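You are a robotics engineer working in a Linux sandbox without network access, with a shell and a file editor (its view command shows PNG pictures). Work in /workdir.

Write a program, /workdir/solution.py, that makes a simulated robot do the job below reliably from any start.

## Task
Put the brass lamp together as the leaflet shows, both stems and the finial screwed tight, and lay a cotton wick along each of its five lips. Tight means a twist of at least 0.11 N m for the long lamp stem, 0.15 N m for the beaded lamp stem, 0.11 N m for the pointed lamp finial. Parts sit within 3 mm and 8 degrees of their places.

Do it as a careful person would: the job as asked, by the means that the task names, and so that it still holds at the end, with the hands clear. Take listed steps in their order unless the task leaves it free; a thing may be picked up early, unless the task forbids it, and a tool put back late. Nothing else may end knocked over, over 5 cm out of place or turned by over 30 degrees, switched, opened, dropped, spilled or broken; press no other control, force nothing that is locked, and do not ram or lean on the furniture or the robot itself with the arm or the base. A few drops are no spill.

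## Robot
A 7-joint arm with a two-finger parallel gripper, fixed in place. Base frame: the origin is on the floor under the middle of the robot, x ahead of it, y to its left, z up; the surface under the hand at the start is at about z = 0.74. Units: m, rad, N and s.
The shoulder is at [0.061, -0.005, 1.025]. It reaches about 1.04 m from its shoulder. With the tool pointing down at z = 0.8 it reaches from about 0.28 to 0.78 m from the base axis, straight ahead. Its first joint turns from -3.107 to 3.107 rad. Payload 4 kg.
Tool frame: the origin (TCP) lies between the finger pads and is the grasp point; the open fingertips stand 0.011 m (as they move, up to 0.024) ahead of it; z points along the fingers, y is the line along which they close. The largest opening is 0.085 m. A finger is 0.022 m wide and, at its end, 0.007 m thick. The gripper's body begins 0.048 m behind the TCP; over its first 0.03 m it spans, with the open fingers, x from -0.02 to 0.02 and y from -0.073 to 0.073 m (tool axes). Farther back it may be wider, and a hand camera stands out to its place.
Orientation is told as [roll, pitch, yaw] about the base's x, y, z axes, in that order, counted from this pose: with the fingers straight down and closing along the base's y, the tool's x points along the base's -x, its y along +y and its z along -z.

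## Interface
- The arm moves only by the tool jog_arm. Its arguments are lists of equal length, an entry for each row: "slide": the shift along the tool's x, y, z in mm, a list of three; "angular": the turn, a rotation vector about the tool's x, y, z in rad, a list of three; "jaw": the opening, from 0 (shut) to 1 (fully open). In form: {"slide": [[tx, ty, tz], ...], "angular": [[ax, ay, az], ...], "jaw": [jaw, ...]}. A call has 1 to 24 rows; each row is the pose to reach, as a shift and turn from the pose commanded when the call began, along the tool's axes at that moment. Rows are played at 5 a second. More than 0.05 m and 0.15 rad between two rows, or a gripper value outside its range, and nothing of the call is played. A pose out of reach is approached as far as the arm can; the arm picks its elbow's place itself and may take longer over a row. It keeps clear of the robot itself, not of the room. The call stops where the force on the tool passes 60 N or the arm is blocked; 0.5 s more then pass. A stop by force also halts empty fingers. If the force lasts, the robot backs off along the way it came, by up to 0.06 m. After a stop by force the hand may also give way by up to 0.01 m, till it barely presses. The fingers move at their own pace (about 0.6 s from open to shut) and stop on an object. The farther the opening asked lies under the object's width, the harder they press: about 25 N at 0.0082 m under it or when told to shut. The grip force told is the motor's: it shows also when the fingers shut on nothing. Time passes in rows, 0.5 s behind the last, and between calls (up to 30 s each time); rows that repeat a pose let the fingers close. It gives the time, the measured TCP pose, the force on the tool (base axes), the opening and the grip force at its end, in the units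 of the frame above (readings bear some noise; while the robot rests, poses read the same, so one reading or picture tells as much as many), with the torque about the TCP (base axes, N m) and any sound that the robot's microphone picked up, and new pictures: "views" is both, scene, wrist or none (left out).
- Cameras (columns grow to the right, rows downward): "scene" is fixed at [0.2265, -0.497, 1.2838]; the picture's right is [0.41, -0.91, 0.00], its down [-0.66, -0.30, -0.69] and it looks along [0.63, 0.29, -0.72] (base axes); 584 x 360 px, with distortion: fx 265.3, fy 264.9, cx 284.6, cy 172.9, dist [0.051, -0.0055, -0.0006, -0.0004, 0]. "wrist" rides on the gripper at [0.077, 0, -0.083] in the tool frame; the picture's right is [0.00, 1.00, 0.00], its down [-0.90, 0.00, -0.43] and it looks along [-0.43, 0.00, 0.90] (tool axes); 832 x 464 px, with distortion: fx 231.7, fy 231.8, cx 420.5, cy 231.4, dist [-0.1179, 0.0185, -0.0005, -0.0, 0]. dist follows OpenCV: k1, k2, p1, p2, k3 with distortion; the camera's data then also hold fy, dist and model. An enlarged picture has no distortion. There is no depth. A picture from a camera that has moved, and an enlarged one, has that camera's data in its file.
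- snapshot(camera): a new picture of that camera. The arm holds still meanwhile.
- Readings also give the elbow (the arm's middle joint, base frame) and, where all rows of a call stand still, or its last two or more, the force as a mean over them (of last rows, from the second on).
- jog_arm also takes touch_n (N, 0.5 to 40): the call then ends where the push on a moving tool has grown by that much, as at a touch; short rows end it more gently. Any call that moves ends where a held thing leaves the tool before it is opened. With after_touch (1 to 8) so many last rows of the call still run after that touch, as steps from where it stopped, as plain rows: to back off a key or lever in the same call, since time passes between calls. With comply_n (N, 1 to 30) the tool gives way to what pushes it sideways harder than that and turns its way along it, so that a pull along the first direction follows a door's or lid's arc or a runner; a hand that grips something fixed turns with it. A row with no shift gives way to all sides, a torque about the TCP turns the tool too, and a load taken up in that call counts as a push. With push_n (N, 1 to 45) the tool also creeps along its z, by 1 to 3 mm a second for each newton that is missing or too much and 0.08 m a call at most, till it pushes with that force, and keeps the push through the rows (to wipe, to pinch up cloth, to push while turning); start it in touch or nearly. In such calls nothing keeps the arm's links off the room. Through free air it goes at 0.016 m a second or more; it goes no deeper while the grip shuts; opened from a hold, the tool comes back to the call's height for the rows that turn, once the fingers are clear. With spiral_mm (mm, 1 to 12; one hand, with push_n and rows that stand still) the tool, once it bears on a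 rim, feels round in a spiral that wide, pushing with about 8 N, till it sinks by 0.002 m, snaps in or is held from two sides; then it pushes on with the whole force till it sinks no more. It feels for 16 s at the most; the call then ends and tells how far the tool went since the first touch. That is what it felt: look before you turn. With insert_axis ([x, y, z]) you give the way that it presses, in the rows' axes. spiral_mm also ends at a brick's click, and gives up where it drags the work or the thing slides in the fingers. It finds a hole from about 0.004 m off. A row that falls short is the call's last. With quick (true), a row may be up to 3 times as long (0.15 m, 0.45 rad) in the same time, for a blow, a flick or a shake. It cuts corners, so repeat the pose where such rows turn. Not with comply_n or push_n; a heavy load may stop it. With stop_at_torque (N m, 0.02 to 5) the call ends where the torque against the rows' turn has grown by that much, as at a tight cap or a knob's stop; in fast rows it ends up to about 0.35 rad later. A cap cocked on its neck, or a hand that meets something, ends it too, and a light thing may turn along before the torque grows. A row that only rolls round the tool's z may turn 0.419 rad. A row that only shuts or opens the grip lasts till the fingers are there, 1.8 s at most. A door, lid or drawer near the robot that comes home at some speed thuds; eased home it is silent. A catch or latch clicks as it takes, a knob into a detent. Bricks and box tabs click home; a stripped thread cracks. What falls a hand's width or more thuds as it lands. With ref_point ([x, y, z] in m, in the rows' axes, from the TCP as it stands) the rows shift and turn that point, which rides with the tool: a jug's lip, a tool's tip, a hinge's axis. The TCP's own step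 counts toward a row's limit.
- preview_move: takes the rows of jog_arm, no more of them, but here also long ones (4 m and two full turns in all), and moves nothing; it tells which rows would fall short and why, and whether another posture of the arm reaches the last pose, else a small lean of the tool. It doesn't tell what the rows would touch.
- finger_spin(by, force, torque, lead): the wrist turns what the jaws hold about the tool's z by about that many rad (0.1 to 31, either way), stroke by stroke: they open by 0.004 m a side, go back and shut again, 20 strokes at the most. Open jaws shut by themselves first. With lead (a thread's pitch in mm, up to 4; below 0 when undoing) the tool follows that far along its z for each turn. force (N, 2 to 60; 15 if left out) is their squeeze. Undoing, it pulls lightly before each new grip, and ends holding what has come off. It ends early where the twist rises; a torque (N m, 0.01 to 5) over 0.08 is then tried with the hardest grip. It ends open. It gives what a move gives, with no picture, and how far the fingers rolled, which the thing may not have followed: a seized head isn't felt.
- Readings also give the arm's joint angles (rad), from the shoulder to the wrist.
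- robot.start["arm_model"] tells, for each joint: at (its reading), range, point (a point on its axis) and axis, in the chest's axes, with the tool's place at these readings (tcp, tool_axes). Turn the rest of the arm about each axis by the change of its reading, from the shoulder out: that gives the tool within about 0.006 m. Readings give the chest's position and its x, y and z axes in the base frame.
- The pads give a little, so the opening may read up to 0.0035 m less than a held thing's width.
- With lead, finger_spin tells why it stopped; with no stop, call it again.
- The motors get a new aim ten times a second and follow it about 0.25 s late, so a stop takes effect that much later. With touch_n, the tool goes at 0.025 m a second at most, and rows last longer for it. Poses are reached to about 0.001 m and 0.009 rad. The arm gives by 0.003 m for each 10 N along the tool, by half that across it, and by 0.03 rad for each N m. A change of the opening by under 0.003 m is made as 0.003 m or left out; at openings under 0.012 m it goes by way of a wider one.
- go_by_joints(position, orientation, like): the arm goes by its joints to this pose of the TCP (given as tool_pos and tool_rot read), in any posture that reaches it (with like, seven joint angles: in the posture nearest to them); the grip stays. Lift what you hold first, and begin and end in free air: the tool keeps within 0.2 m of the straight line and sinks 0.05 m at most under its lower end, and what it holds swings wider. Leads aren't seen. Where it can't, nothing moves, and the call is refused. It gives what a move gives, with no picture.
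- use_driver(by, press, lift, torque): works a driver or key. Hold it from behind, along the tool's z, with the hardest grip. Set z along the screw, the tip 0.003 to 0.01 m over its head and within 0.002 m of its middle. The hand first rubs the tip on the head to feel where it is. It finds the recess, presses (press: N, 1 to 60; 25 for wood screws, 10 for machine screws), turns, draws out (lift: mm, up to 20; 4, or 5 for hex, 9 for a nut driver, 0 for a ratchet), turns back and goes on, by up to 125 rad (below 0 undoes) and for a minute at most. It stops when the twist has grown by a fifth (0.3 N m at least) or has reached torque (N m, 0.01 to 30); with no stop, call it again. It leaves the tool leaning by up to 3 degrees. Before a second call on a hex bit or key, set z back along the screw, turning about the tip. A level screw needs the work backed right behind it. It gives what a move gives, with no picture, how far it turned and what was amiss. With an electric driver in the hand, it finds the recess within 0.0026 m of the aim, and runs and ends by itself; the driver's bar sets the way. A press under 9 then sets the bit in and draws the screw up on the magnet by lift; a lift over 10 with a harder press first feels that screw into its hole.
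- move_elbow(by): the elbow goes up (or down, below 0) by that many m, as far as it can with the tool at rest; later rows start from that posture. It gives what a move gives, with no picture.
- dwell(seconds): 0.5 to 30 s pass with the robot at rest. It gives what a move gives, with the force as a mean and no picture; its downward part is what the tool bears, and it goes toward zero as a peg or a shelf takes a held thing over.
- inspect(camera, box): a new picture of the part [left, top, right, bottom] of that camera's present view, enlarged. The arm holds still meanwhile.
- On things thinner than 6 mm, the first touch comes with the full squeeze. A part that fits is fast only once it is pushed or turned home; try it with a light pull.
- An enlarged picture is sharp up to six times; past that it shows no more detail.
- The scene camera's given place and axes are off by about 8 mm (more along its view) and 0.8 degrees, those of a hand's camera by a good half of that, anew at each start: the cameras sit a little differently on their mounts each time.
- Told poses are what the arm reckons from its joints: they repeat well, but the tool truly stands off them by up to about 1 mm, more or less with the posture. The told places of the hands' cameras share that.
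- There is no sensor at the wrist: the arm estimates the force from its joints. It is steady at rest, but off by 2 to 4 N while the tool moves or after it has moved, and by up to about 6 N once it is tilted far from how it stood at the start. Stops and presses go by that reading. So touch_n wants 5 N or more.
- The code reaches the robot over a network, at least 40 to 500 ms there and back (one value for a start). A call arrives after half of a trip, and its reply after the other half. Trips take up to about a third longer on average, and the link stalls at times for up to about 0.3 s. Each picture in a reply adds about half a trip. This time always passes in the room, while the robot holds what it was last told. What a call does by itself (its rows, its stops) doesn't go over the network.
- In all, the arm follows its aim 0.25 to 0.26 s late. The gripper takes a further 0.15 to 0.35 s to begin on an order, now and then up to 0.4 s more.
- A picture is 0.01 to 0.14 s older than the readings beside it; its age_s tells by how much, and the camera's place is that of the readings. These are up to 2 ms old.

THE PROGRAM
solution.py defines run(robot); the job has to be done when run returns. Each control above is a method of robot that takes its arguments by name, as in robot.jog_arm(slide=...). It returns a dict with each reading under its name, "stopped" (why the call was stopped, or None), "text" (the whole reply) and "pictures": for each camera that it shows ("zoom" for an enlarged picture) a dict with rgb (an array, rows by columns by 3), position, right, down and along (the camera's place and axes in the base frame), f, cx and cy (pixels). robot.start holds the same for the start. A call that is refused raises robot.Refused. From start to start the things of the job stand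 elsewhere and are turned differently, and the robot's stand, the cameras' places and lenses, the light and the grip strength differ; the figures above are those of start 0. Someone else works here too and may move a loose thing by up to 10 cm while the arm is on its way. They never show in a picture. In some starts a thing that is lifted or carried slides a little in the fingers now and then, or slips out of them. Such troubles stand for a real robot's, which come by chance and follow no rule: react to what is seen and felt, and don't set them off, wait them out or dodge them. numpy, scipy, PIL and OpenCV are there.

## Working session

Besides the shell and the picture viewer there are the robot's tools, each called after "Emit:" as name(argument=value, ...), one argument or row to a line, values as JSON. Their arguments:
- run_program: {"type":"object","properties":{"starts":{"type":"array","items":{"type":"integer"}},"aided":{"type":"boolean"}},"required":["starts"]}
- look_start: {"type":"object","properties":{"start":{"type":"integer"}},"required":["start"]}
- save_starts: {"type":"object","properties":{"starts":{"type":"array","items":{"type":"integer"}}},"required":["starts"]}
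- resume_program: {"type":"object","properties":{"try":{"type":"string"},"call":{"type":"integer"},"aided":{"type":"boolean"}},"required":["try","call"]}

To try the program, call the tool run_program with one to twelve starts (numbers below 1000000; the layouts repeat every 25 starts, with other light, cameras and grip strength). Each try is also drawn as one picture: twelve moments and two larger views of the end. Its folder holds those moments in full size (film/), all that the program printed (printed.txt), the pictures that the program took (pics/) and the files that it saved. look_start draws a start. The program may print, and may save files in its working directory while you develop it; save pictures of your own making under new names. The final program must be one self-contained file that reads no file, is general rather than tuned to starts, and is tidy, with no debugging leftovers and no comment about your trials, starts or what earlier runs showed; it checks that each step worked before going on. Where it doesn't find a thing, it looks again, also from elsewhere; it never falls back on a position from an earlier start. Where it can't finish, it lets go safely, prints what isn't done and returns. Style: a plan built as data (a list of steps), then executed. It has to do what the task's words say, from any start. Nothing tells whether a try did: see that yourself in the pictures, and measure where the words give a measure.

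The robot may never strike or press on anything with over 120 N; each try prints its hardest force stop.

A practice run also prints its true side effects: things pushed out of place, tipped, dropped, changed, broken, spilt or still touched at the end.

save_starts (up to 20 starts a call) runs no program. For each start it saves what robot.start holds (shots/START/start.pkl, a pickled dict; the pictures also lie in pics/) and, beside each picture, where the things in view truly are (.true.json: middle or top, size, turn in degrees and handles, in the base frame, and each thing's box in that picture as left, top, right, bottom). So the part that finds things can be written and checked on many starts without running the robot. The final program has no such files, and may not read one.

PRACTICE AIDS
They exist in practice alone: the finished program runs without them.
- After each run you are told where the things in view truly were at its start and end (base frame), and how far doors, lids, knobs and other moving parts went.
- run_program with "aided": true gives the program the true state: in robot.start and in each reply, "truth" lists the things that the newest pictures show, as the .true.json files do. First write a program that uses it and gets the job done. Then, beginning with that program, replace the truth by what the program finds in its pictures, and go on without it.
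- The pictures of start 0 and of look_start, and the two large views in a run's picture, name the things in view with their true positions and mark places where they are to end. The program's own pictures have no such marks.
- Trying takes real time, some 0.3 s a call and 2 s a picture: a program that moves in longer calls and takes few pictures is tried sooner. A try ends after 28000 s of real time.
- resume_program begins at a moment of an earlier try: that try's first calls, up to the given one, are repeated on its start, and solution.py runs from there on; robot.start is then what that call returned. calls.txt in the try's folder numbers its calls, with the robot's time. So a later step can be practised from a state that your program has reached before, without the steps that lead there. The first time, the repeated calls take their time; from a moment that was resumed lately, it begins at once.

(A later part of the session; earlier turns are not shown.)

```bash
cd /workdir; cat dev/p1_vision.py
```

```text
"""Assembles the brass lamp and lays a cotton wick along each of its five lips.

Things are found and measured by fitting their shapes to the hand camera's pictures. The job is the list PLAN at
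the end of the file: each step checks its outcome, and one that fails is begun anew from a fresh look.
"""
import copy
import itertools
from collections import deque, namedtuple

import cv2
import numpy as np
from scipy.ndimage import gaussian_filter1d
from scipy.spatial import ConvexHull, cKDTree
from scipy.spatial.transform import Rotation

MM = 0.001
UP = np.array([0.0, 0.0, 1.0])
TABLE = 0.74
LYING = 0.7
FINGERS_DOWN = np.diag([-1.0, 1.0, -1.0])


# ---------------------------------------------------------------- geometry

def turn(vector):
    return cv2.Rodrigues(np.asarray(vector, float))[0]


def turn_vector(matrix):
    return Rotation.from_matrix(matrix).as_rotvec()


def unit(v):
    return v / np.maximum(np.linalg.norm(v, axis=-1, keepdims=True), 1e-12)


def turn_onto(a, b):
    """The smallest rotation that takes direction a to direction b."""
    cross = np.cross(a, b)
    if np.linalg.norm(cross) < 1e-9 and a @ b < 0:
        return turn(np.pi * unit(np.cross(a, [0.6, 0.8, 0.0])))
    return turn(unit(cross) * np.arctan2(np.linalg.norm(cross), a @ b))


def wrap(angle, period=2 * np.pi):
    return (angle + period / 2) % period - period / 2


def heading(angle):
    return np.array([np.cos(angle), np.sin(angle), 0.0])


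def flat(v):
    return np.array([v[0], v[1], 0.0])


def crossing(eye, point, other_eye, other_point):
    """Where the ray from the eye through the point comes nearest to the other ray."""
    shares = np.linalg.lstsq(np.c_[point - eye, other_eye - other_point], other_eye - eye, rcond=None)[0]
    return eye + shares[0] * (point - eye)


class Pose:
    """A frame: its origin p and the matrix R whose columns are its axes."""

    def __init__(self, p, R=None):
        self.p = np.array(p, float)
        self.R = np.eye(3) if R is None else np.array(R, float)

    def __matmul__(self, other):
        return Pose(self.p + self.R @ other.p, self.R @ other.R)

    def inverse(self):
        return Pose(-self.R.T @ self.p, self.R.T)

    def apply(self, points):
        return np.asarray(points) @ self.R.T + self.p

    def shifted(self, shift):
        return Pose(self.p + shift, self.R)

    @property
    def axis(self):
        return self.R[:, 2]

    @property
    def tilt(self):
        return np.arccos(np.clip(self.R[2, 2], -1, 1))

    @property
    def yaw(self):
        return np.arctan2(self.R[1, 0], self.R[0, 0])


def finger_reach(width):
    """How far the fingertips stand ahead of the TCP at this opening."""
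    link = 57.15 * MM
    return 24 * MM - link + np.sqrt(link ** 2 - (width / 2 - 6 * MM) ** 2)


# ---------------------------------------------------------------- shapes

class Turned:
    """A turned body: (radius, height) in mm from its underside outward and up, with its sharp creases."""
    CELL = 0.2 * MM
    period = 0.0

    def __init__(self, profile, creases=(), colour='brass'):
        self.profile = np.array(profile, float) * MM
        self.creases, self.colour = set(creases), colour
        self.radius, self.height = self.profile.max(0)
        solid = np.zeros((int(self.height / self.CELL) + 3, int(self.radius / self.CELL) + 3), np.uint8)
        cv2.fillPoly(solid, [np.round(self.profile / self.CELL).astype(np.int32)], 1)
        self.solid = cv2.erode(solid, np.ones((5, 5), np.uint8))
        self.middle = UP * self.CELL * np.average(np.arange(len(solid)), weights=solid @ np.arange(solid.shape[1]))
        a = np.linspace(0, 2 * np.pi, 20, endpoint=False)
        rings = [np.c_[r * np.cos(a), r * np.sin(a), np.full(len(a), z)] for r, z in self.profile]
        self.patches = [np.vstack(pair) for pair in zip(rings, rings[1:])]

    def stances(self):
        """The poses in which the body can rest on the plane z = 0, with its middle over the origin."""
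        section = np.vstack([self.profile, self.profile * [-1, 1]])
        hull = ConvexHull(section)
        for (a, b), (out, up, level) in zip(section[hull.simplices], hull.equations):
            share = (self.middle[::2] - a) @ (b - a) / ((b - a) @ (b - a))
            if out > -1e-6 and up < 0.9 and 0 < share < 1 and np.linalg.norm(b - a) > 6 * MM:
                R = turn_onto(np.array([out, 0, up]), -UP)
                pose = Pose(-flat(R @ self.middle) - level * UP, R)
                count = 1 if abs(out) < 1e-6 else 24
                yield from (Pose([0, 0, 0], turn(UP * 2 * np.pi * k / count)) @ pose for k in range(count))

    def hides(self, points, eye):
        """Which points (body frame) the body covers from the eye."""
        ray = unit(eye - points)
        steps = np.arange(1 * MM, np.hypot(2 * self.radius, self.height), 1 * MM)
        nearest = -np.sum((points - [0, 0, self.height / 2]) * ray, 1)
        begin = np.maximum(nearest - np.hypot(self.radius, self.height / 2), 0)
        q = points[:, None] + ray[:, None] * (begin[:, None] + steps)[..., None]
        i = np.round(q[..., 2] / self.CELL).astype(int)
        j = np.round(np.hypot(q[..., 0], q[..., 1]) / self.CELL).astype(int)
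        within = (i >= 0) & (i < self.solid.shape[0]) & (j < self.solid.shape[1])
        return (self.solid[i * within, j * within] * within).any(1)

    def contour(self, eye):
        """Points and tangents (body frame) of the edges that show from the eye."""
        rz, reach, side = self.profile, np.hypot(eye[0], eye[1]), np.arctan2(eye[1], eye[0])
        along = np.diff(rz, axis=0)
        normal = unit(np.c_[along[:, 1], -along[:, 0]])
        points, tangents = [], []

        def facing(k, angles):
            return normal[k, 0] * (reach * np.cos(angles - side) - rz[k, 0]) + normal[k, 1] * (eye[2] - rz[k, 1]) > 0

        for k in range(1, len(rz) - 1):
            r, z = rz[k]
            if r < 2.5 * MM or along[k - 1, 0] * along[k, 1] - along[k - 1, 1] * along[k, 0] <= 0:
                continue
            angles = np.linspace(0, 2 * np.pi, int(16 + r / (0.45 * MM)), endpoint=False)
            below, above = facing(k - 1, angles), facing(k, angles)
            a = angles[below | above if k in self.creases else below != above]
            points.append(np.c_[r * np.cos(a), r * np.sin(a), np.full(len(a), z)])
            tangents.append(np.c_[-np.sin(a), np.cos(a), np.zeros(len(a))])
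        for k in range(len(along)):
            count = int(np.linalg.norm(along[k]) / (1.8 * MM))
            if count == 0 or normal[k, 0] < 0.1:
                continue
            cosine = (normal[k, 0] * rz[k, 0] - normal[k, 1] * (eye[2] - rz[k, 1])) / (normal[k, 0] * reach + 1e-12)
            if abs(cosine) > 0.98:
                continue
            r, z = (rz[k] + along[k] * (np.arange(count)[:, None] + 0.5) / count).T
            for a in side + np.arccos(cosine) * np.array([-1, 1]):
                points.append(np.c_[r * np.cos(a), r * np.sin(a), z])
                tangents.append(np.tile(unit(along[k, 0] * heading(a) + along[k, 1] * UP), (count, 1)))
        points, tangents = np.vstack(points), np.vstack(tangents)
        shown = ~self.hides(points, eye)
        return points[shown], tangents[shown]


class Star:
    """A lipped bowl round a turned hub; its rim is (degrees from a lip, radius, height) in mm, a lip along x."""
    colour = 'brass'
    period = 2 * np.pi / 5

    def __init__(self, rim, hub):
        self.table, self.hub = np.array(rim, float).T * [[np.pi / 180], [MM], [MM]], hub
        self.rim = self.rim_at(np.linspace(0, 2 * np.pi, 240, endpoint=False))
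        self.radius, self.height, self.middle = self.table[1].max(), hub.height, hub.middle
        corners = self.rim[::4]
        self.patches = hub.patches + [np.array([[0, 0, 0], a, b]) for a, b in zip(corners, np.roll(corners, 1, 0))]

    def rim_at(self, angles):
        r, z = (np.interp(np.abs(wrap(angles, self.period)), self.table[0], row) for row in self.table[1:])
        return np.c_[r * np.cos(angles), r * np.sin(angles), z]

    def stances(self):
        return (Pose([0, 0, 0], turn(UP * self.period * k / 12)) for k in range(12))

    def hides(self, points, eye):
        rise = eye[2] - points[:, 2]
        share = (self.rim[:, 2].mean() - points[:, 2]) / np.where(np.abs(rise) < 1e-6, 1e-6, rise)
        x, y, _ = (points + (eye - points) * share[:, None]).T
        covered = np.hypot(x, y) < np.hypot(*self.rim_at(np.arctan2(y, x)).T[:2]) + 2 * MM
        covered &= (share > 0) & (share < 1) & ((points[:, 2] < 1 * MM) | (rise < 0))
        return self.hub.hides(points, eye) | covered

    def contour(self, eye):
        points, tangents = self.hub.contour(eye)
        shown, clear = ~self.hides(points, eye), ~self.hub.hides(self.rim, eye)
        along = unit(np.roll(self.rim, -1, 0) - np.roll(self.rim, 1, 0))
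        return np.vstack([points[shown], self.rim[clear]]), np.vstack([tangents[shown], along[clear]])


class Stack:
    """Shapes, each at its pose, that stand as one thing."""
    colour = 'brass'

    def __init__(self, members):
        self.members = list(members)
        self.period = max(shape.period for shape, _ in self.members)
        self.patches = [pose.apply(patch) for shape, pose in self.members for patch in shape.patches]
        self.radius = max(shape.radius for shape, _ in self.members)
        self.height = np.vstack(self.patches)[:, 2].max()
        self.middle = UP * self.height / 2

    def stances(self):
        count = 12 if self.period else 1
        return (Pose([0, 0, 0], turn(UP * self.period * k / count)) for k in range(count))

    def hides(self, points, eye):
        return screened(points, eye, self.members)

    def contour(self, eye):
        points, tangents = [], []
        for k, (shape, pose) in enumerate(self.members):
            p, t = shape.contour(pose.inverse().apply(eye))
            shown = ~screened(pose.apply(p), eye, self.members[:k] + self.members[k + 1:])
            points.append(pose.apply(p[shown]))
            tangents.append(t[shown] @ pose.R.T)
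        return np.vstack(points), np.vstack(tangents)


def screened(points, eye, screens):
    """Which points are covered from the eye by any of the (shape, pose) screens."""
    covered = np.zeros(len(points), bool)
    for shape, pose in screens:
        back = pose.inverse()
        covered |= shape.hides(back.apply(points), back.apply(eye))
    return covered


# ---------------------------------------------------------------- pictures

class View:
    """A picture with its camera; hand and width tell where the fingers are, grey what the colour cast is."""

    def __init__(self, picture, hand=None, width=0.085, grey=(1, 1, 1)):
        u, _, vt = np.linalg.svd(np.c_[picture['right'], picture['down'], picture['along']])
        self.camera = self.told = Pose(picture['position'], u @ vt)
        self.hand, self.width = hand, width
        self.distance = max(self.camera.p[2] - TABLE, 0.1)
        self.focal = np.array([picture['f'], picture.get('fy', picture['f'])])
        self.centre = np.array([picture['cx'], picture['cy']])
        self.dist = np.array(picture.get('dist', np.zeros(5)), float)
        self.rgb = picture['rgb']
        self.size = np.array(self.rgb.shape[1::-1])
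        self.colours = cv2.GaussianBlur((self.rgb / np.array(grey)).astype(np.float32), (0, 0), 0.7)
        self.maps = {}
        r, g, b = cv2.split(self.colours)
        self.channels = cv2.merge([0.2 * (r + g + b), g - b, r - g])
        self.grain = 1.0 + np.median(np.linalg.norm(np.diff(self.channels[::4], axis=1)[:, ::4], axis=2))

    def project(self, points):
        q = (np.asarray(points) - self.camera.p) @ self.camera.R
        depth = np.maximum(q[..., 2], 1e-3)
        x, y = q[..., 0] / depth, q[..., 1] / depth
        k1, k2, p1, p2, _ = self.dist
        r2 = np.minimum(x * x + y * y, 9.0)
        gain = 1 + k1 * r2 + k2 * r2 * r2
        return np.stack([x * gain + 2 * p1 * x * y + p2 * (r2 + 2 * x * x),
                         y * gain + p1 * (r2 + 2 * y * y) + 2 * p2 * x * y], -1) * self.focal + self.centre

    def on_plane(self, pixels, z):
        """Where the pixels' rays meet the level z."""
        K = np.array([[self.focal[0], 0, self.centre[0]], [0, self.focal[1], self.centre[1]], [0, 0, 1]])
        pixels = np.asarray(pixels, float).reshape(-1, 1, 2)
        xy = cv2.undistortPointsIter(pixels, K, self.dist, None, None, (3, 30, 1e-6))
        rays = np.c_[xy[:, 0], np.ones(len(xy))] @ self.camera.R.T
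        return self.camera.p + rays * (z - self.camera.p[2]) / np.minimum(rays[:, 2:], -1e-3)

    def scale(self, point):
        """Pixels per metre near the point."""
        return self.focal[0] / np.linalg.norm(point - self.camera.p)

    def shows(self, points, margin=4):
        """Which points lie in the picture and are not behind the gripper."""
        pixels = self.project(points)
        shown = np.all((pixels > margin) & (pixels < self.size - margin), axis=-1)
        shown &= (points - self.camera.p) @ self.camera.axis > 0.02
        if self.hand is not None:
            to_hand = self.hand.inverse()
            q, eye, tip = to_hand.apply(points), to_hand.apply(self.camera.p), finger_reach(self.width)
            for x in (12 * MM, 0.0, -12 * MM):
                share = (eye[0] - x) / np.maximum(eye[0] - q[:, 0], 1e-6)
                _, y, z = (eye + (q - eye) * share[:, None]).T
                beyond = np.abs(y) - self.width / 2
                finger = (z < tip + 1.5 * MM) & (beyond > -0.4 * MM) & (beyond < 9 * MM + 0.9 * (tip - z))
                gap = np.interp(z, [-50 * MM, tip - 42 * MM], [5 * MM, self.width / 2 + 2 * MM])
                knuckle = (z < tip - 42 * MM) & (np.abs(y) > gap) & (np.abs(y) < 0.08)
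                shown &= ~((share < 1) & (finger | knuckle))
        return shown

    def likeness(self, colour):
        """How much each pixel looks like brass or like a strip of cotton, from 0 to 1."""
        if colour not in self.maps:
            r, g, b = cv2.split(self.colours)
            yellow = (g - b) / (g + 10)
            if colour == 'brass':
                hue = (g - b) / (np.maximum(r - b, 0) + 10)
                glare = 0.6 * (np.minimum(r, g) > 240)
                like = np.maximum.reduce([(yellow - 0.3) / 0.2, (hue - 0.55) / 0.15 * (yellow > 0.15), glare])
            else:
                pale = np.minimum(r, b)
                size = min(5 + 2 * int(12 * MM * self.focal[0] / self.distance), 151)
                ground = cv2.medianBlur(np.minimum(pale, 255).astype(np.uint8), size)
                like = np.minimum((pale - ground) / (pale + 25) - 0.08, 0.33 - np.abs(r - b) / (r + 10)) / 0.12
            self.maps[colour] = np.clip(like, 0, 1).astype(np.float32)
        return self.maps[colour]

    def slopes(self, pixels, normals, span, colour):
        """Strength of the colour change across each edge point, every half pixel within the span."""
        channels = self.channels if colour == 'brass' else np.float32(25 * self.grain) * self.likeness(colour)
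        steps = np.arange(-span - 1, span + 1.01, 0.5)
        sideways = np.c_[-normals[:, 1], normals[:, 0]]
        total = 0
        for aside in (-1.5, 0.0, 1.5):
            q = (pixels[:, None] + sideways[:, None] * aside + normals[:, None] * steps[:, None]).astype(np.float32)
            samples = cv2.remap(channels, q, None, cv2.INTER_LINEAR, borderMode=cv2.BORDER_REPLICATE)
            total = total + np.atleast_3d(samples)
        return steps[1:-1], np.linalg.norm(total[:, 2:] - total[:, :-2], axis=2) / 3

    def edges(self, pixels, normals, span, colour='brass'):
        """For each point the distance along its normal to the likeliest edge, and a weight from 0 to 1."""
        steps, slope = self.slopes(pixels, normals, span, colour)
        inner = slope[:, 1:-1]
        peaks = (inner >= slope[:, 2:]) & (inner > slope[:, :-2])
        merit = np.sqrt(inner) * np.exp(-0.5 * (steps[1:-1] / (0.6 * span)) ** 2) * peaks
        best, rows = merit.argmax(1) + 1, np.arange(len(pixels))
        before, at, after = slope[rows, best - 1], slope[rows, best], slope[rows, best + 1]
        offset = steps[best] + np.clip(0.25 * (before - after) / np.minimum(before - 2 * at + after, -1e-6), -0.5, 0.5)
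        return offset, np.clip(at / self.grain - 1, 0, 2) / 2 * peaks.any(1)


# ---------------------------------------------------------------- fitting shapes to pictures

def outline(view, shape, pose, screens=()):
    """The shape's edge points (body frame) that the view can show, with their pixels and normals."""
    points, tangents = shape.contour(pose.inverse().apply(view.camera.p))
    world = pose.apply(points)
    shown = view.shows(world) & ~screened(world, view.camera.p, screens)
    points, tangents = points[shown], tangents[shown]
    pixels = view.project(pose.apply(points))
    along = unit(view.project(pose.apply(points + 0.2 * MM * tangents)) - pixels)
    return points, pixels, np.c_[along[:, 1], -along[:, 0]]


def nudged(pose, change, pivot):
    """The pose shifted by change[:3] and turned by change[3:] about its pivot (body frame)."""
    R = turn(change[3:]) @ pose.R
    return Pose(pose.apply(pivot) + change[:3] - R @ pivot, R)


def solve_step(slopes, misses, weights, offset, spread, softness):
    """A robust Gauss-Newton step; offset is the way gone from the prior, spread its standard deviation."""
    step, prior = np.zeros(len(spread)), 1 / np.maximum(spread, 1e-7) ** 2
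    for _ in range(5):
        w = weights / (1 + ((misses - slopes @ step) / softness) ** 2) ** 2 / (4 + softness ** 2)
        stiffness = slopes.T @ (slopes * w[:, None]) + np.diag(prior)
        step = np.linalg.solve(stiffness, slopes.T @ (w * misses) - prior * offset)
    return step


Fit = namedtuple('Fit', 'pose quality count')
FAIR, DOUBTFUL, SURE = 0.5, 0.56, 0.75


def fit(views, shape, pose, spread, search=2 * MM, screens=(), pivot=None, axes=np.eye(3)):
    """Draws the shape's edges onto those of the views. Quality is the share of them that is found there.

    Spread tells how far the pose may shift along the axes and turn about them, round the pivot."""
    pivot = shape.middle if pivot is None else pivot
    spread, change, basis = np.array(spread, float), np.zeros(6), np.kron(np.eye(2), axes)
    scale = views[0].scale(pose.p)
    finest = max(1.5, (0.35 * MM if shape.colour == 'brass' else 1.2 * MM) * scale)
    widest = max(finest, search * scale)
    for span in [widest] + [s for s in widest * 0.6 ** np.arange(8) if s > finest] + [finest] * 2:
        slopes, misses, weights = [], [], []
        now = nudged(pose, basis @ change, pivot)
        for view in views:
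            points, pixels, normals = outline(view, shape, now, screens)
            if len(points) < 8:
                continue
            miss, weight = view.edges(pixels, normals, span, shape.colour)
            moved = [view.project(nudged(pose, basis @ (change + 1e-5 * e), pivot).apply(points)) for e in np.eye(6)]
            slopes.append(np.array([np.sum((m - pixels) * normals, 1) for m in moved]).T / 1e-5)
            misses.append(miss)
            weights.append(weight)
        if not slopes:
            return Fit(pose, 0.0, 0)
        slopes, misses, weights = np.vstack(slopes), np.concatenate(misses), np.concatenate(weights)
        step = solve_step(slopes, misses, weights, change, spread, span / 2)
        change += step
    found = weights * (np.abs(misses - slopes @ step) < 0.5 * finest)
    return Fit(nudged(pose, basis @ change, pivot), found.sum() / max(len(found), 40), len(found))


def best_of(fits, enough=SURE):
    """The best of the fits, which are worked out only until one is plainly right."""
    best = None
    for one in fits:
        best = one if best is None or one.quality > best.quality else best
        if best.quality > enough:
            break
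    return best


def calibrate(views, shape, pose, mount):
    """The camera's true place on its mount and the pose of an upright thing, from (view, pose) sightings of it."""
    spread = np.array([10 * MM] * 3 + [0.02] * 3 + [20 * MM] * 3)
    change = np.zeros(9)

    def state(c):
        return mount @ Pose(c[:3], turn(c[3:6])), pose.shifted(c[6:])

    seen = []
    for view, own in views:
        points, pixels, normals = outline(view, shape, own)
        miss, weight = view.edges(pixels, normals, 2.0)
        seen.append((copy.copy(view), points @ own.R.T, pixels + normals * miss[:, None], normals, weight))

    def misses(c):
        trial_mount, trial_pose = state(c)
        out = []
        for view, points, pixels, normals, _ in seen:
            view.camera = view.told @ trial_mount
            out.append(np.sum((pixels - view.project(points + trial_pose.p)) * normals, 1))
        return np.concatenate(out)

    weights = np.concatenate([s[4] for s in seen])
    for softness in (30, 10, 3, 1.5, 1, 1):
        miss = misses(change)
        slopes = np.array([miss - misses(change + 1e-5 * e) for e in np.eye(9)]).T / 1e-5
        change += solve_step(slopes, miss, weights, change, spread, softness)
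    return state(change)


def silhouette(view, shape, pose, zoom, margin):
    """The shape's filled picture at that zoom, and the view's pixel at its corner."""
    polygons = [view.project(pose.apply(patch)) * zoom for patch in shape.patches]
    corner = np.floor(np.vstack(polygons).min(0)) - margin
    size = np.minimum(np.vstack(polygons).max(0) - corner + margin + 2, 900).astype(int)
    mask = np.zeros(size[::-1], np.uint8)
    for polygon in polygons:
        cv2.fillConvexPoly(mask, cv2.convexHull(np.round((polygon - corner) * 16).astype(np.int32)), 1, cv2.LINE_8, 4)
    return mask, corner


def overlap(view, shape, pose, reach):
    """Slides the shape's silhouette over the picture's colours; gives the best score (1 at most) and pose."""
    middle = pose.apply(shape.middle)
    zoom = min(2.0, np.clip(45 / shape.radius, 700, 1800) / view.scale(middle))
    band, slack = (int(np.ceil(d * zoom * view.scale(middle))) for d in (4 * MM, reach))
    inside, corner = silhouette(view, shape, pose, zoom, band)
    around = cv2.dilate(inside, cv2.getStructuringElement(cv2.MORPH_ELLIPSE, (2 * band + 1,) * 2)) - inside
    template = (inside / max(inside.sum(), 1) - around / max(around.sum(), 1)).astype(np.float32)
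    size = tuple(int(n) + 2 * slack for n in inside.shape[::-1])
    region = cv2.warpAffine(view.likeness(shape.colour), np.c_[np.eye(2) * zoom, slack - corner], size, borderValue=0.4)
    _, score, _, best = cv2.minMaxLoc(cv2.matchTemplate(region, template, cv2.TM_CCORR))
    moved = view.on_plane(view.project(middle) + (np.array(best) - slack) / zoom, middle[2])[0]
    return score, pose.shifted(moved - middle)


def blobs(view, colour, level):
    """Points at that level for each patch of the colour that is of a size with the lamp's parts."""
    mask = (view.likeness(colour) > 0.5).astype(np.uint8)
    if colour == 'brass':
        for operation in (cv2.MORPH_CLOSE, cv2.MORPH_OPEN):
            mask = cv2.morphologyEx(mask, operation, np.ones((3, 3)))
    count, labels = cv2.connectedComponents(mask)
    for label in np.flatnonzero(np.bincount(labels.ravel(), minlength=count)[1:] >= 15) + 1:
        pixels = np.argwhere(labels == label)[:, ::-1]
        points = view.on_plane(pixels[::1 + len(pixels) // 300], level)
        width, length = sorted(cv2.minAreaRect(points[:, :2].astype(np.float32))[1])
        if colour == 'brass':
            sized = width > 15 * MM and length < 0.4
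        else:
            sized = width < 14 * MM and 30 * MM < length < 60 * MM
        if sized and view.shows(points).mean() > 0.6:
            yield points


def triangulated(shape, near, pose, far, other):
    """Poses that agree with what each of two views makes of the shape: by its middle, and by its two ends."""
    middle, low, high = (crossing(near.camera.p, pose.apply(point), far.camera.p, other.apply(point))
                         for point in (shape.middle, 0 * UP, shape.height * UP))
    R = turn_onto(pose.axis, unit(high - low)) @ pose.R
    poses = [pose.shifted(middle - pose.apply(shape.middle)), Pose((low + high - R[:, 2] * shape.height) / 2, R)]
    return poses[::-1] if pose.tilt > LYING else poses[:1]


def levelled(views, shape, found, screens=()):
    """The fit made plumb, if it nearly is and the pictures bear that out."""
    if found.pose.tilt > 0.05:
        return found
    start = nudged(found.pose, np.r_[0, 0, 0, turn_vector(turn_onto(found.pose.axis, UP))], shape.middle)
    plumb = fit(views, shape, start, [4 * MM] * 3 + [0, 0, 0.2], 1 * MM, screens)
    return plumb if plumb.quality > found.quality - 0.08 else found


def raised_to(level, view, shape, pose):
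    """The pose, brought toward the camera by as much as the shape would otherwise reach below the level."""
    sunk = max(level - pose.apply(np.vstack(shape.patches))[:, 2].min(), 0)
    ray = view.camera.p - pose.apply(shape.middle)
    return pose.shifted(ray * sunk / ray[2])


def locate(view, shape, pose, reach, screens=()):
    """The fit of a thing that rests somewhere within reach of the pose, level or askew."""
    def fitted(start):
        return fit([view], shape, start, [4 * MM] * 3 + [0.1, 0.1, 0.2], 2.5 * MM, screens)

    def variants(pose):
        if pose.tilt > LYING:
            yield from (pose.shifted(slide * pose.axis) for slide in (4 * MM, -4 * MM))
            across = unit(np.cross(pose.axis, UP))
            turns = [slope * across for slope in (0.15, -0.15, 0.35, -0.35)] + [0.1 * UP, -0.1 * UP]
        else:
            turns = [0.25 * heading(k * np.pi / 4) for k in range(8) if shape.radius > shape.height]
        rises = [np.r_[rise * MM * UP, 0, 0, 0] for rise in (4, -4, 8, 12, -8, 16)]
        for change in rises + [np.r_[4 * MM * UP, one] for one in turns]:
            yield overlap(view, shape, nudged(pose, change, shape.middle), 8 * MM)[1]

    slid = overlap(view, shape, overlap(view, shape, pose, reach)[1], 3 * MM)[1]
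    found = best_of(map(fitted, itertools.chain([slid, pose], variants(slid))))
    if pose.tilt > LYING and 0.2 < found.quality < 0.6:
        found = best_of(itertools.chain([found], map(fitted, variants(found.pose))))
    return levelled([view], shape, found, screens)


def guesses(view, shape, points):
    """The shape's likeliest stances on the patch of colour at these points, with their scores, best first."""
    pixel, reach = view.project(points.mean(0)), np.ptp(points, axis=0).max() / 2 + 5 * MM
    ground, best = points[0, 2] - (3 * MM if shape.colour == 'cotton' else 11 * MM), {}
    lengthwise = np.linalg.svd(points - points.mean(0), full_matrices=False)[2][0] * (shape.colour == 'brass')
    for stance in shape.stances():
        pose = stance.shifted(flat(view.on_plane(pixel, ground + stance.apply(shape.middle)[2])[0]) + ground * UP)
        score, pose = overlap(view, shape, pose, min(reach, 0.08))
        kind = round(stance.tilt, 2), stance.axis @ lengthwise > 0.01
        best[kind] = max(best.get(kind, (-1, None)), (score, pose), key=lambda guess: guess[0])
    return sorted((overlap(view, shape, pose, 4 * MM) for _, pose in best.values()), key=lambda guess: -guess[0])


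def twist(view, shape, pose):
    """How plainly the cord's strands show: the share of the shading on its back and flanks that repeats with them."""
    along = np.arange(3 * MM, shape.height - 3 * MM, 0.4 * MM)
    across = np.outer([-0.85, 0, 0.85], shape.radius * unit(np.cross(pose.axis, view.camera.p - pose.p)))
    pixels = view.project(pose.apply(along[:, None] * UP) + across[:, None]).astype(np.float32)
    shade = np.log(cv2.remap(view.colours, pixels, None, cv2.INTER_LINEAR).sum(2) + 20)
    shade -= gaussian_filter1d(shade, 6)
    waves = np.exp(2j * np.pi * along[:, None] / (np.arange(5.5, 7.0, 0.1) * MM))
    shares = 2 * np.abs(shade @ waves / len(along)) ** 2 / (shade.var(1, keepdims=True) + 0.01 ** 2)
    return shares.mean(0).max()


def believed(view, shape, found):
    """Whether the fit is good enough to be the thing; a wick also has to show its strands."""
    return found.quality > FAIR and (shape.colour == 'brass' or twist(view, shape, found.pose) > 0.28)
```

```bash
cd /workdir; cat dev/p1b_parts.py
```

```text
# ---------------------------------------------------------------- the lamp

FOOT = Turned([(0, 0), (63.6, 0), (63.7, 5.4), (57.9, 7.3), (56.7, 11.2), (40, 19), (24, 27), (17.5, 35), (19.6, 36.3),
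               (19.6, 42), (3.9, 42), (3.9, 48.5), (2.9, 49.6), (0, 49.6)], [9])
LONG_STEM = Turned([(0, 0), (16.9, 0), (16.9, 10.7), (11, 14.4), (14.9, 24), (14.9, 40), (9.8, 55.5), (14.9, 60),
                    (14.9, 67.8), (3.9, 68), (3.9, 90.2), (3, 91.5), (0, 91.5)], [2, 8])
RING = Turned([(4.5, 0), (14, 0), (26.1, 2), (28, 4), (28, 12), (26.1, 14), (12, 16), (4.5, 16), (4.5, 0)], [4, 7])
BEADED_STEM = Turned([(0, 0), (14.9, 0), (14.9, 10.8), (10, 14.5), (13.1, 18.6), (9, 23.5), (13.1, 28.7), (9, 34),
                      (13.1, 38.9), (9, 44), (13.9, 48.8), (13.9, 55.8), (3.9, 56), (3.9, 106.2), (3, 107.5),
                      (0, 107.5)], [2, 11])
DISH = Turned([(4.5, 0), (25, 0), (36, 3), (40.1, 8.9), (34, 5), (11.5, 3), (11.5, 18), (4.5, 18), (4.5, 0)], [6, 7])
BOWL = Star([(0, 62.1, 13.5), (2, 61.9, 13.5), (3, 61.7, 13.7), (4, 60.6, 14.3), (5, 59.3, 15.1), (6, 58.1, 15.9),
             (8, 55.6, 16.9), (10, 52.9, 16.9), (12, 50.5, 17), (15, 47.5, 17.2), (18, 45.9, 17.2), (22, 44.2, 17.1),
             (26, 42.8, 17.1), (31, 42, 17.2), (36, 41.6, 17.2)],
            Turned([(4.5, 0), (11.5, 0), (11.5, 6), (11.5, 26), (4.5, 26), (4.5, 0)], [3, 4]))
FINIAL = Turned([(0, 0), (12.9, 0), (12.9, 10.8), (8.2, 14.3), (13.4, 22), (13.4, 31), (6.6, 43.9), (8, 48.2),
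                 (3.9, 54), (0.9, 66), (0, 66)], [2])
WICK = Turned([(0, 0), (2.6, 0), (2.6, 47), (0, 47)], [], 'cotton')
```

```bash
cd /workdir; cat dev/p2_arm.py
```

```text
# ---------------------------------------------------------------- the arm

FULL_OPENING = 0.085
UPPER_ARM, FOREARM, WRIST = 0.42, 0.314, (0, 0, -0.31)
WRIST_REACH, WRIST_BEND = 0.715, 1.96
ELBOW_UP = [0, 0.3, 0, 1.4, 0, 1.4, 0]


class Trouble(Exception):
    """A step did not come out as it should."""


def hand_pose(position, yaw, lean=(0.0, 0.0, 0.0)):
    """The tool with its fingers down; at yaw 0 its camera is on the side of -x."""
    return Pose(position, turn(lean) @ turn(yaw * UP) @ FINGERS_DOWN)


def yaw_and_lean(hand):
    lean = turn_onto(-UP, hand.axis)
    return Pose(hand.p, lean.T @ hand.R @ FINGERS_DOWN).yaw, turn_vector(lean)


class Arm:
    """Moves the tool to poses in the base frame and takes the hand camera's pictures."""

    def __init__(self, robot):
        self.robot = robot
        self.mount = Pose([0, 0, 0])
        self.shoulder = np.add(robot.start['chest position'], robot.start['arm_model']['point'][1])
        self.note(robot.start)
        self.aim, self.opening = self.hand, min(self.width, FULL_OPENING)
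        self.lens = View(robot.start['pictures']['wrist'])
        self.bracket = self.hand.inverse() @ self.lens.told
        pixels = self.lens.colours[::4, ::4].reshape(-1, 3)
        plain = pixels[(pixels.min(1) > 0.75 * pixels.max(1)) & (pixels.min(1) > 30)]
        self.grey = np.median(plain / plain[:, 1:2], axis=0) if len(plain) else np.ones(3)

    def note(self, reply):
        self.reply = reply
        self.hand = Pose(reply['tool_pos'], Rotation.from_euler('xyz', reply['tool_rot']).as_matrix() @ FINGERS_DOWN)
        self.width = reply['width']
        return reply

    def bearing(self, position):
        return np.arctan2(*(position - self.shoulder)[1::-1])

    def wrist_angle(self, hand):
        """About where the last joint stands at this pose."""
        return wrap(yaw_and_lean(hand)[0] - self.bearing(hand.p) - np.pi)

    def stretch(self, hand):
        return np.linalg.norm(hand.apply(WRIST) - self.shoulder)

    def forearm(self, hand):
        """The directions of the forearm and of the elbow's hinge at this pose, with the elbow up."""
        to_wrist, length = unit(hand.apply(WRIST) - self.shoulder), self.stretch(hand)
        droop = np.arccos(np.clip((length ** 2 + FOREARM ** 2 - UPPER_ARM ** 2) / (2 * length * FOREARM), -1, 1))
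        level = unit(np.cross(UP, to_wrist))
        return turn(level * droop) @ to_wrist, level

    def wrist_joints(self, hand):
        """The angles of the last three joints at this pose, with the elbow up."""
        forearm, level = self.forearm(hand)
        hinge = unit(np.cross(forearm, hand.axis))
        return (np.arctan2(np.cross(hinge, level) @ forearm, level @ hinge),
                np.arccos(np.clip(forearm @ hand.axis, -1, 1)),
                np.arctan2(hinge @ hand.R[:, 0], -hinge @ hand.R[:, 1]))

    def overreach(self, hand):
        """Grows from 0 where the arm is near its full stretch or its wrist is bent as far as it goes."""
        return 300 * max(self.stretch(hand) - WRIST_REACH, 0) + 20 * max(self.wrist_joints(hand)[1] - WRIST_BEND, 0)

    def strain(self, hand):
        """A cost that grows where the arm overreaches, is folded up, or has its wrist straight or near a limit."""
        swivel, bend, roll = np.abs(self.wrist_joints(hand))
        return (self.overreach(hand) + 100 * max(0.36 - self.stretch(hand), 0) + 10 * max(0.3 - bend, 0)
                + 5 * max(swivel - 1.3, 0) + 5 * max(max(roll, abs(self.wrist_angle(hand))) - 2.5, 0))

    def drawn_in(self, hand):
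        """The pose, brought as much nearer to the robot as the arm makes it necessary."""
        for _ in range(100):
            if not self.overreach(hand):
                break
            hand = hand.shifted(-3 * MM * heading(self.bearing(hand.p)))
        return hand

    def play(self, poses, **options):
        """Runs through the poses; tells whether a touch or a stop ended that early."""
        while poses:
            rows, poses = poses[:21], poses[21:]
            steps = [self.aim.inverse() @ pose for pose in rows]
            reply = self.note(self.robot.jog_arm(
                slide=[(step.p / MM).tolist() for step in steps],
                angular=[turn_vector(step.R).tolist() for step in steps],
                jaw=[self.opening / FULL_OPENING] * len(rows), views='none', **options))
            if reply['stopped'] or 'out of reach' in reply['text']:
                self.aim = self.hand
                return True
            self.aim = rows[-1]
        return False

    def line(self, start, goal, pace, wrist):
        """Poses from start, where the last joint is at wrist, straight to goal, easing in and out."""
        (yaw, lean), (_, goal_lean) = yaw_and_lean(start), yaw_and_lean(goal)
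        here = wrist + wrap(self.wrist_angle(start) - wrist)
        swing = self.wrist_angle(goal) - here + self.bearing(goal.p) - self.bearing(start.p)
        if abs(wrap(swing)) < 0.3 and abs(here + wrap(swing)) < 3.5:
            swing = wrap(swing)
        rows = max(np.linalg.norm(goal.p - start.p) / pace, np.hypot(swing, np.linalg.norm(goal_lean - lean)) / 0.125)
        speeds = np.array([1.0] if rows <= 0.5 else [0.5] + [1.0] * int(np.ceil(rows - 1)) + [0.5])
        poses = [hand_pose(start.p + s * (goal.p - start.p), yaw + s * swing, lean + s * (goal_lean - lean))
                 for s in np.cumsum(speeds) / speeds.sum()]
        return poses, here + swing - self.bearing(goal.p) + self.bearing(start.p)

    def move(self, *goals, pace=0.04, opening=None, rest=3, **options):
        """Goes straight from goal to goal; tells whether it was stopped on the way."""
        self.opening = self.opening if opening is None else opening
        poses, start, wrist = [], self.aim, self.reply['joint angles'][6]
        for goal in goals:
            part, wrist = self.line(start, goal, pace, wrist)
            poses, start = poses + part, goal
        return self.play(poses + poses[-1:] * rest, **options)

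    def go(self, *goals, **options):
        """A move through free air; it also takes up half of what the arm stands off its aim."""
        off = self.aim.inverse() @ self.hand
        self.aim = self.aim @ Pose(off.p / 2, turn(turn_vector(off.R) / 2))
        if self.move(*goals, **options):
            raise Trouble(self.reply['stopped'] or 'a pose is out of reach')

    def settle(self, goal, point=(0, 0, 0)):
        """Goes to a near goal until the point (tool frame) is as close to its place as the arm can bring it."""
        for tolerance in np.array([0.3, 0.4, 0.5, 0.6, 0.7]) * MM:
            if (np.linalg.norm(self.hand.apply(point) - goal.apply(point)) < tolerance
                    and np.linalg.norm(turn_vector(self.hand.R @ goal.R.T)) < 0.012):
                break
            self.go(goal, pace=0.02)

    def feel(self, shift, force, pace=2 * MM):
        """Shifts the tool until it touches something; tells whether it did."""
        return self.move(self.aim.shifted(shift), pace=pace, rest=0, touch_n=force)

    def feel_to(self, goal, beyond=0.0, force=6, pace=2 * MM):
        """Feels its way to the goal or a little beyond; a touch well before it has to be felt again, more firmly."""
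        way = unit(goal.p - self.aim.p)
        for push in (force, force + 4):
            touched = self.feel(way * ((goal.p - self.aim.p) @ way + beyond), push, pace)
            if not touched or (goal.p - self.hand.p) @ way < 2.5 * MM:
                return True
        return False

    def untangle(self, position):
        """Brings the elbow up and the wrist the right way round, if they are not, at a position in free air."""
        joints = self.reply['joint angles']
        if joints[5] < 0 or abs(joints[2]) > 1.2:
            raised = self.drawn_in(self.hand.shifted(UP * (position[2] - self.hand.p[2])))
            self.move(raised, Pose(position, self.hand.R))
            self.note(self.robot.go_by_joints(position=position, orientation=[0, 0, np.pi], like=ELBOW_UP))
            self.aim = self.hand

    def jaws(self, opening):
        self.opening = opening
        self.play([self.aim] * 4)

    def view(self, picture):
        """The picture, placed by the tool's reading so that what it shows lies in the tool's own reckoning."""
        view = View(picture, self.hand, self.width, self.grey)
        view.told.p = self.hand.p + view.told.R @ self.bracket.R.T @ self.bracket.p
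        view.camera = view.told @ self.mount
        return view

    def look(self):
        return self.view(self.robot.snapshot(camera='wrist')['pictures']['wrist'])

    def framing(self, hand, opening):
        """The hand camera as it would stand at that pose."""
        frame = copy.copy(self.lens)
        frame.camera, frame.hand, frame.width = hand @ self.bracket @ self.mount, hand, opening
        return frame

    def zoom(self, points):
        """An enlarged picture that takes in the points."""
        frame = self.framing(self.hand, self.width)
        pixels = frame.project(points)
        low, high = pixels.min(0), pixels.max(0)
        half = frame.size * np.clip(np.max((high - low + 16) / frame.size), 1 / 6, 0.7) / 2
        middle = np.clip((low + high) / 2, half, frame.size - half)
        box = [int(v) for v in np.r_[middle - half, middle + half]]
        view = self.view(self.robot.inspect(camera='wrist', box=box)['pictures']['zoom'])
        view.distance = view.camera.p[2] - points[:, 2].mean()
        return view
```

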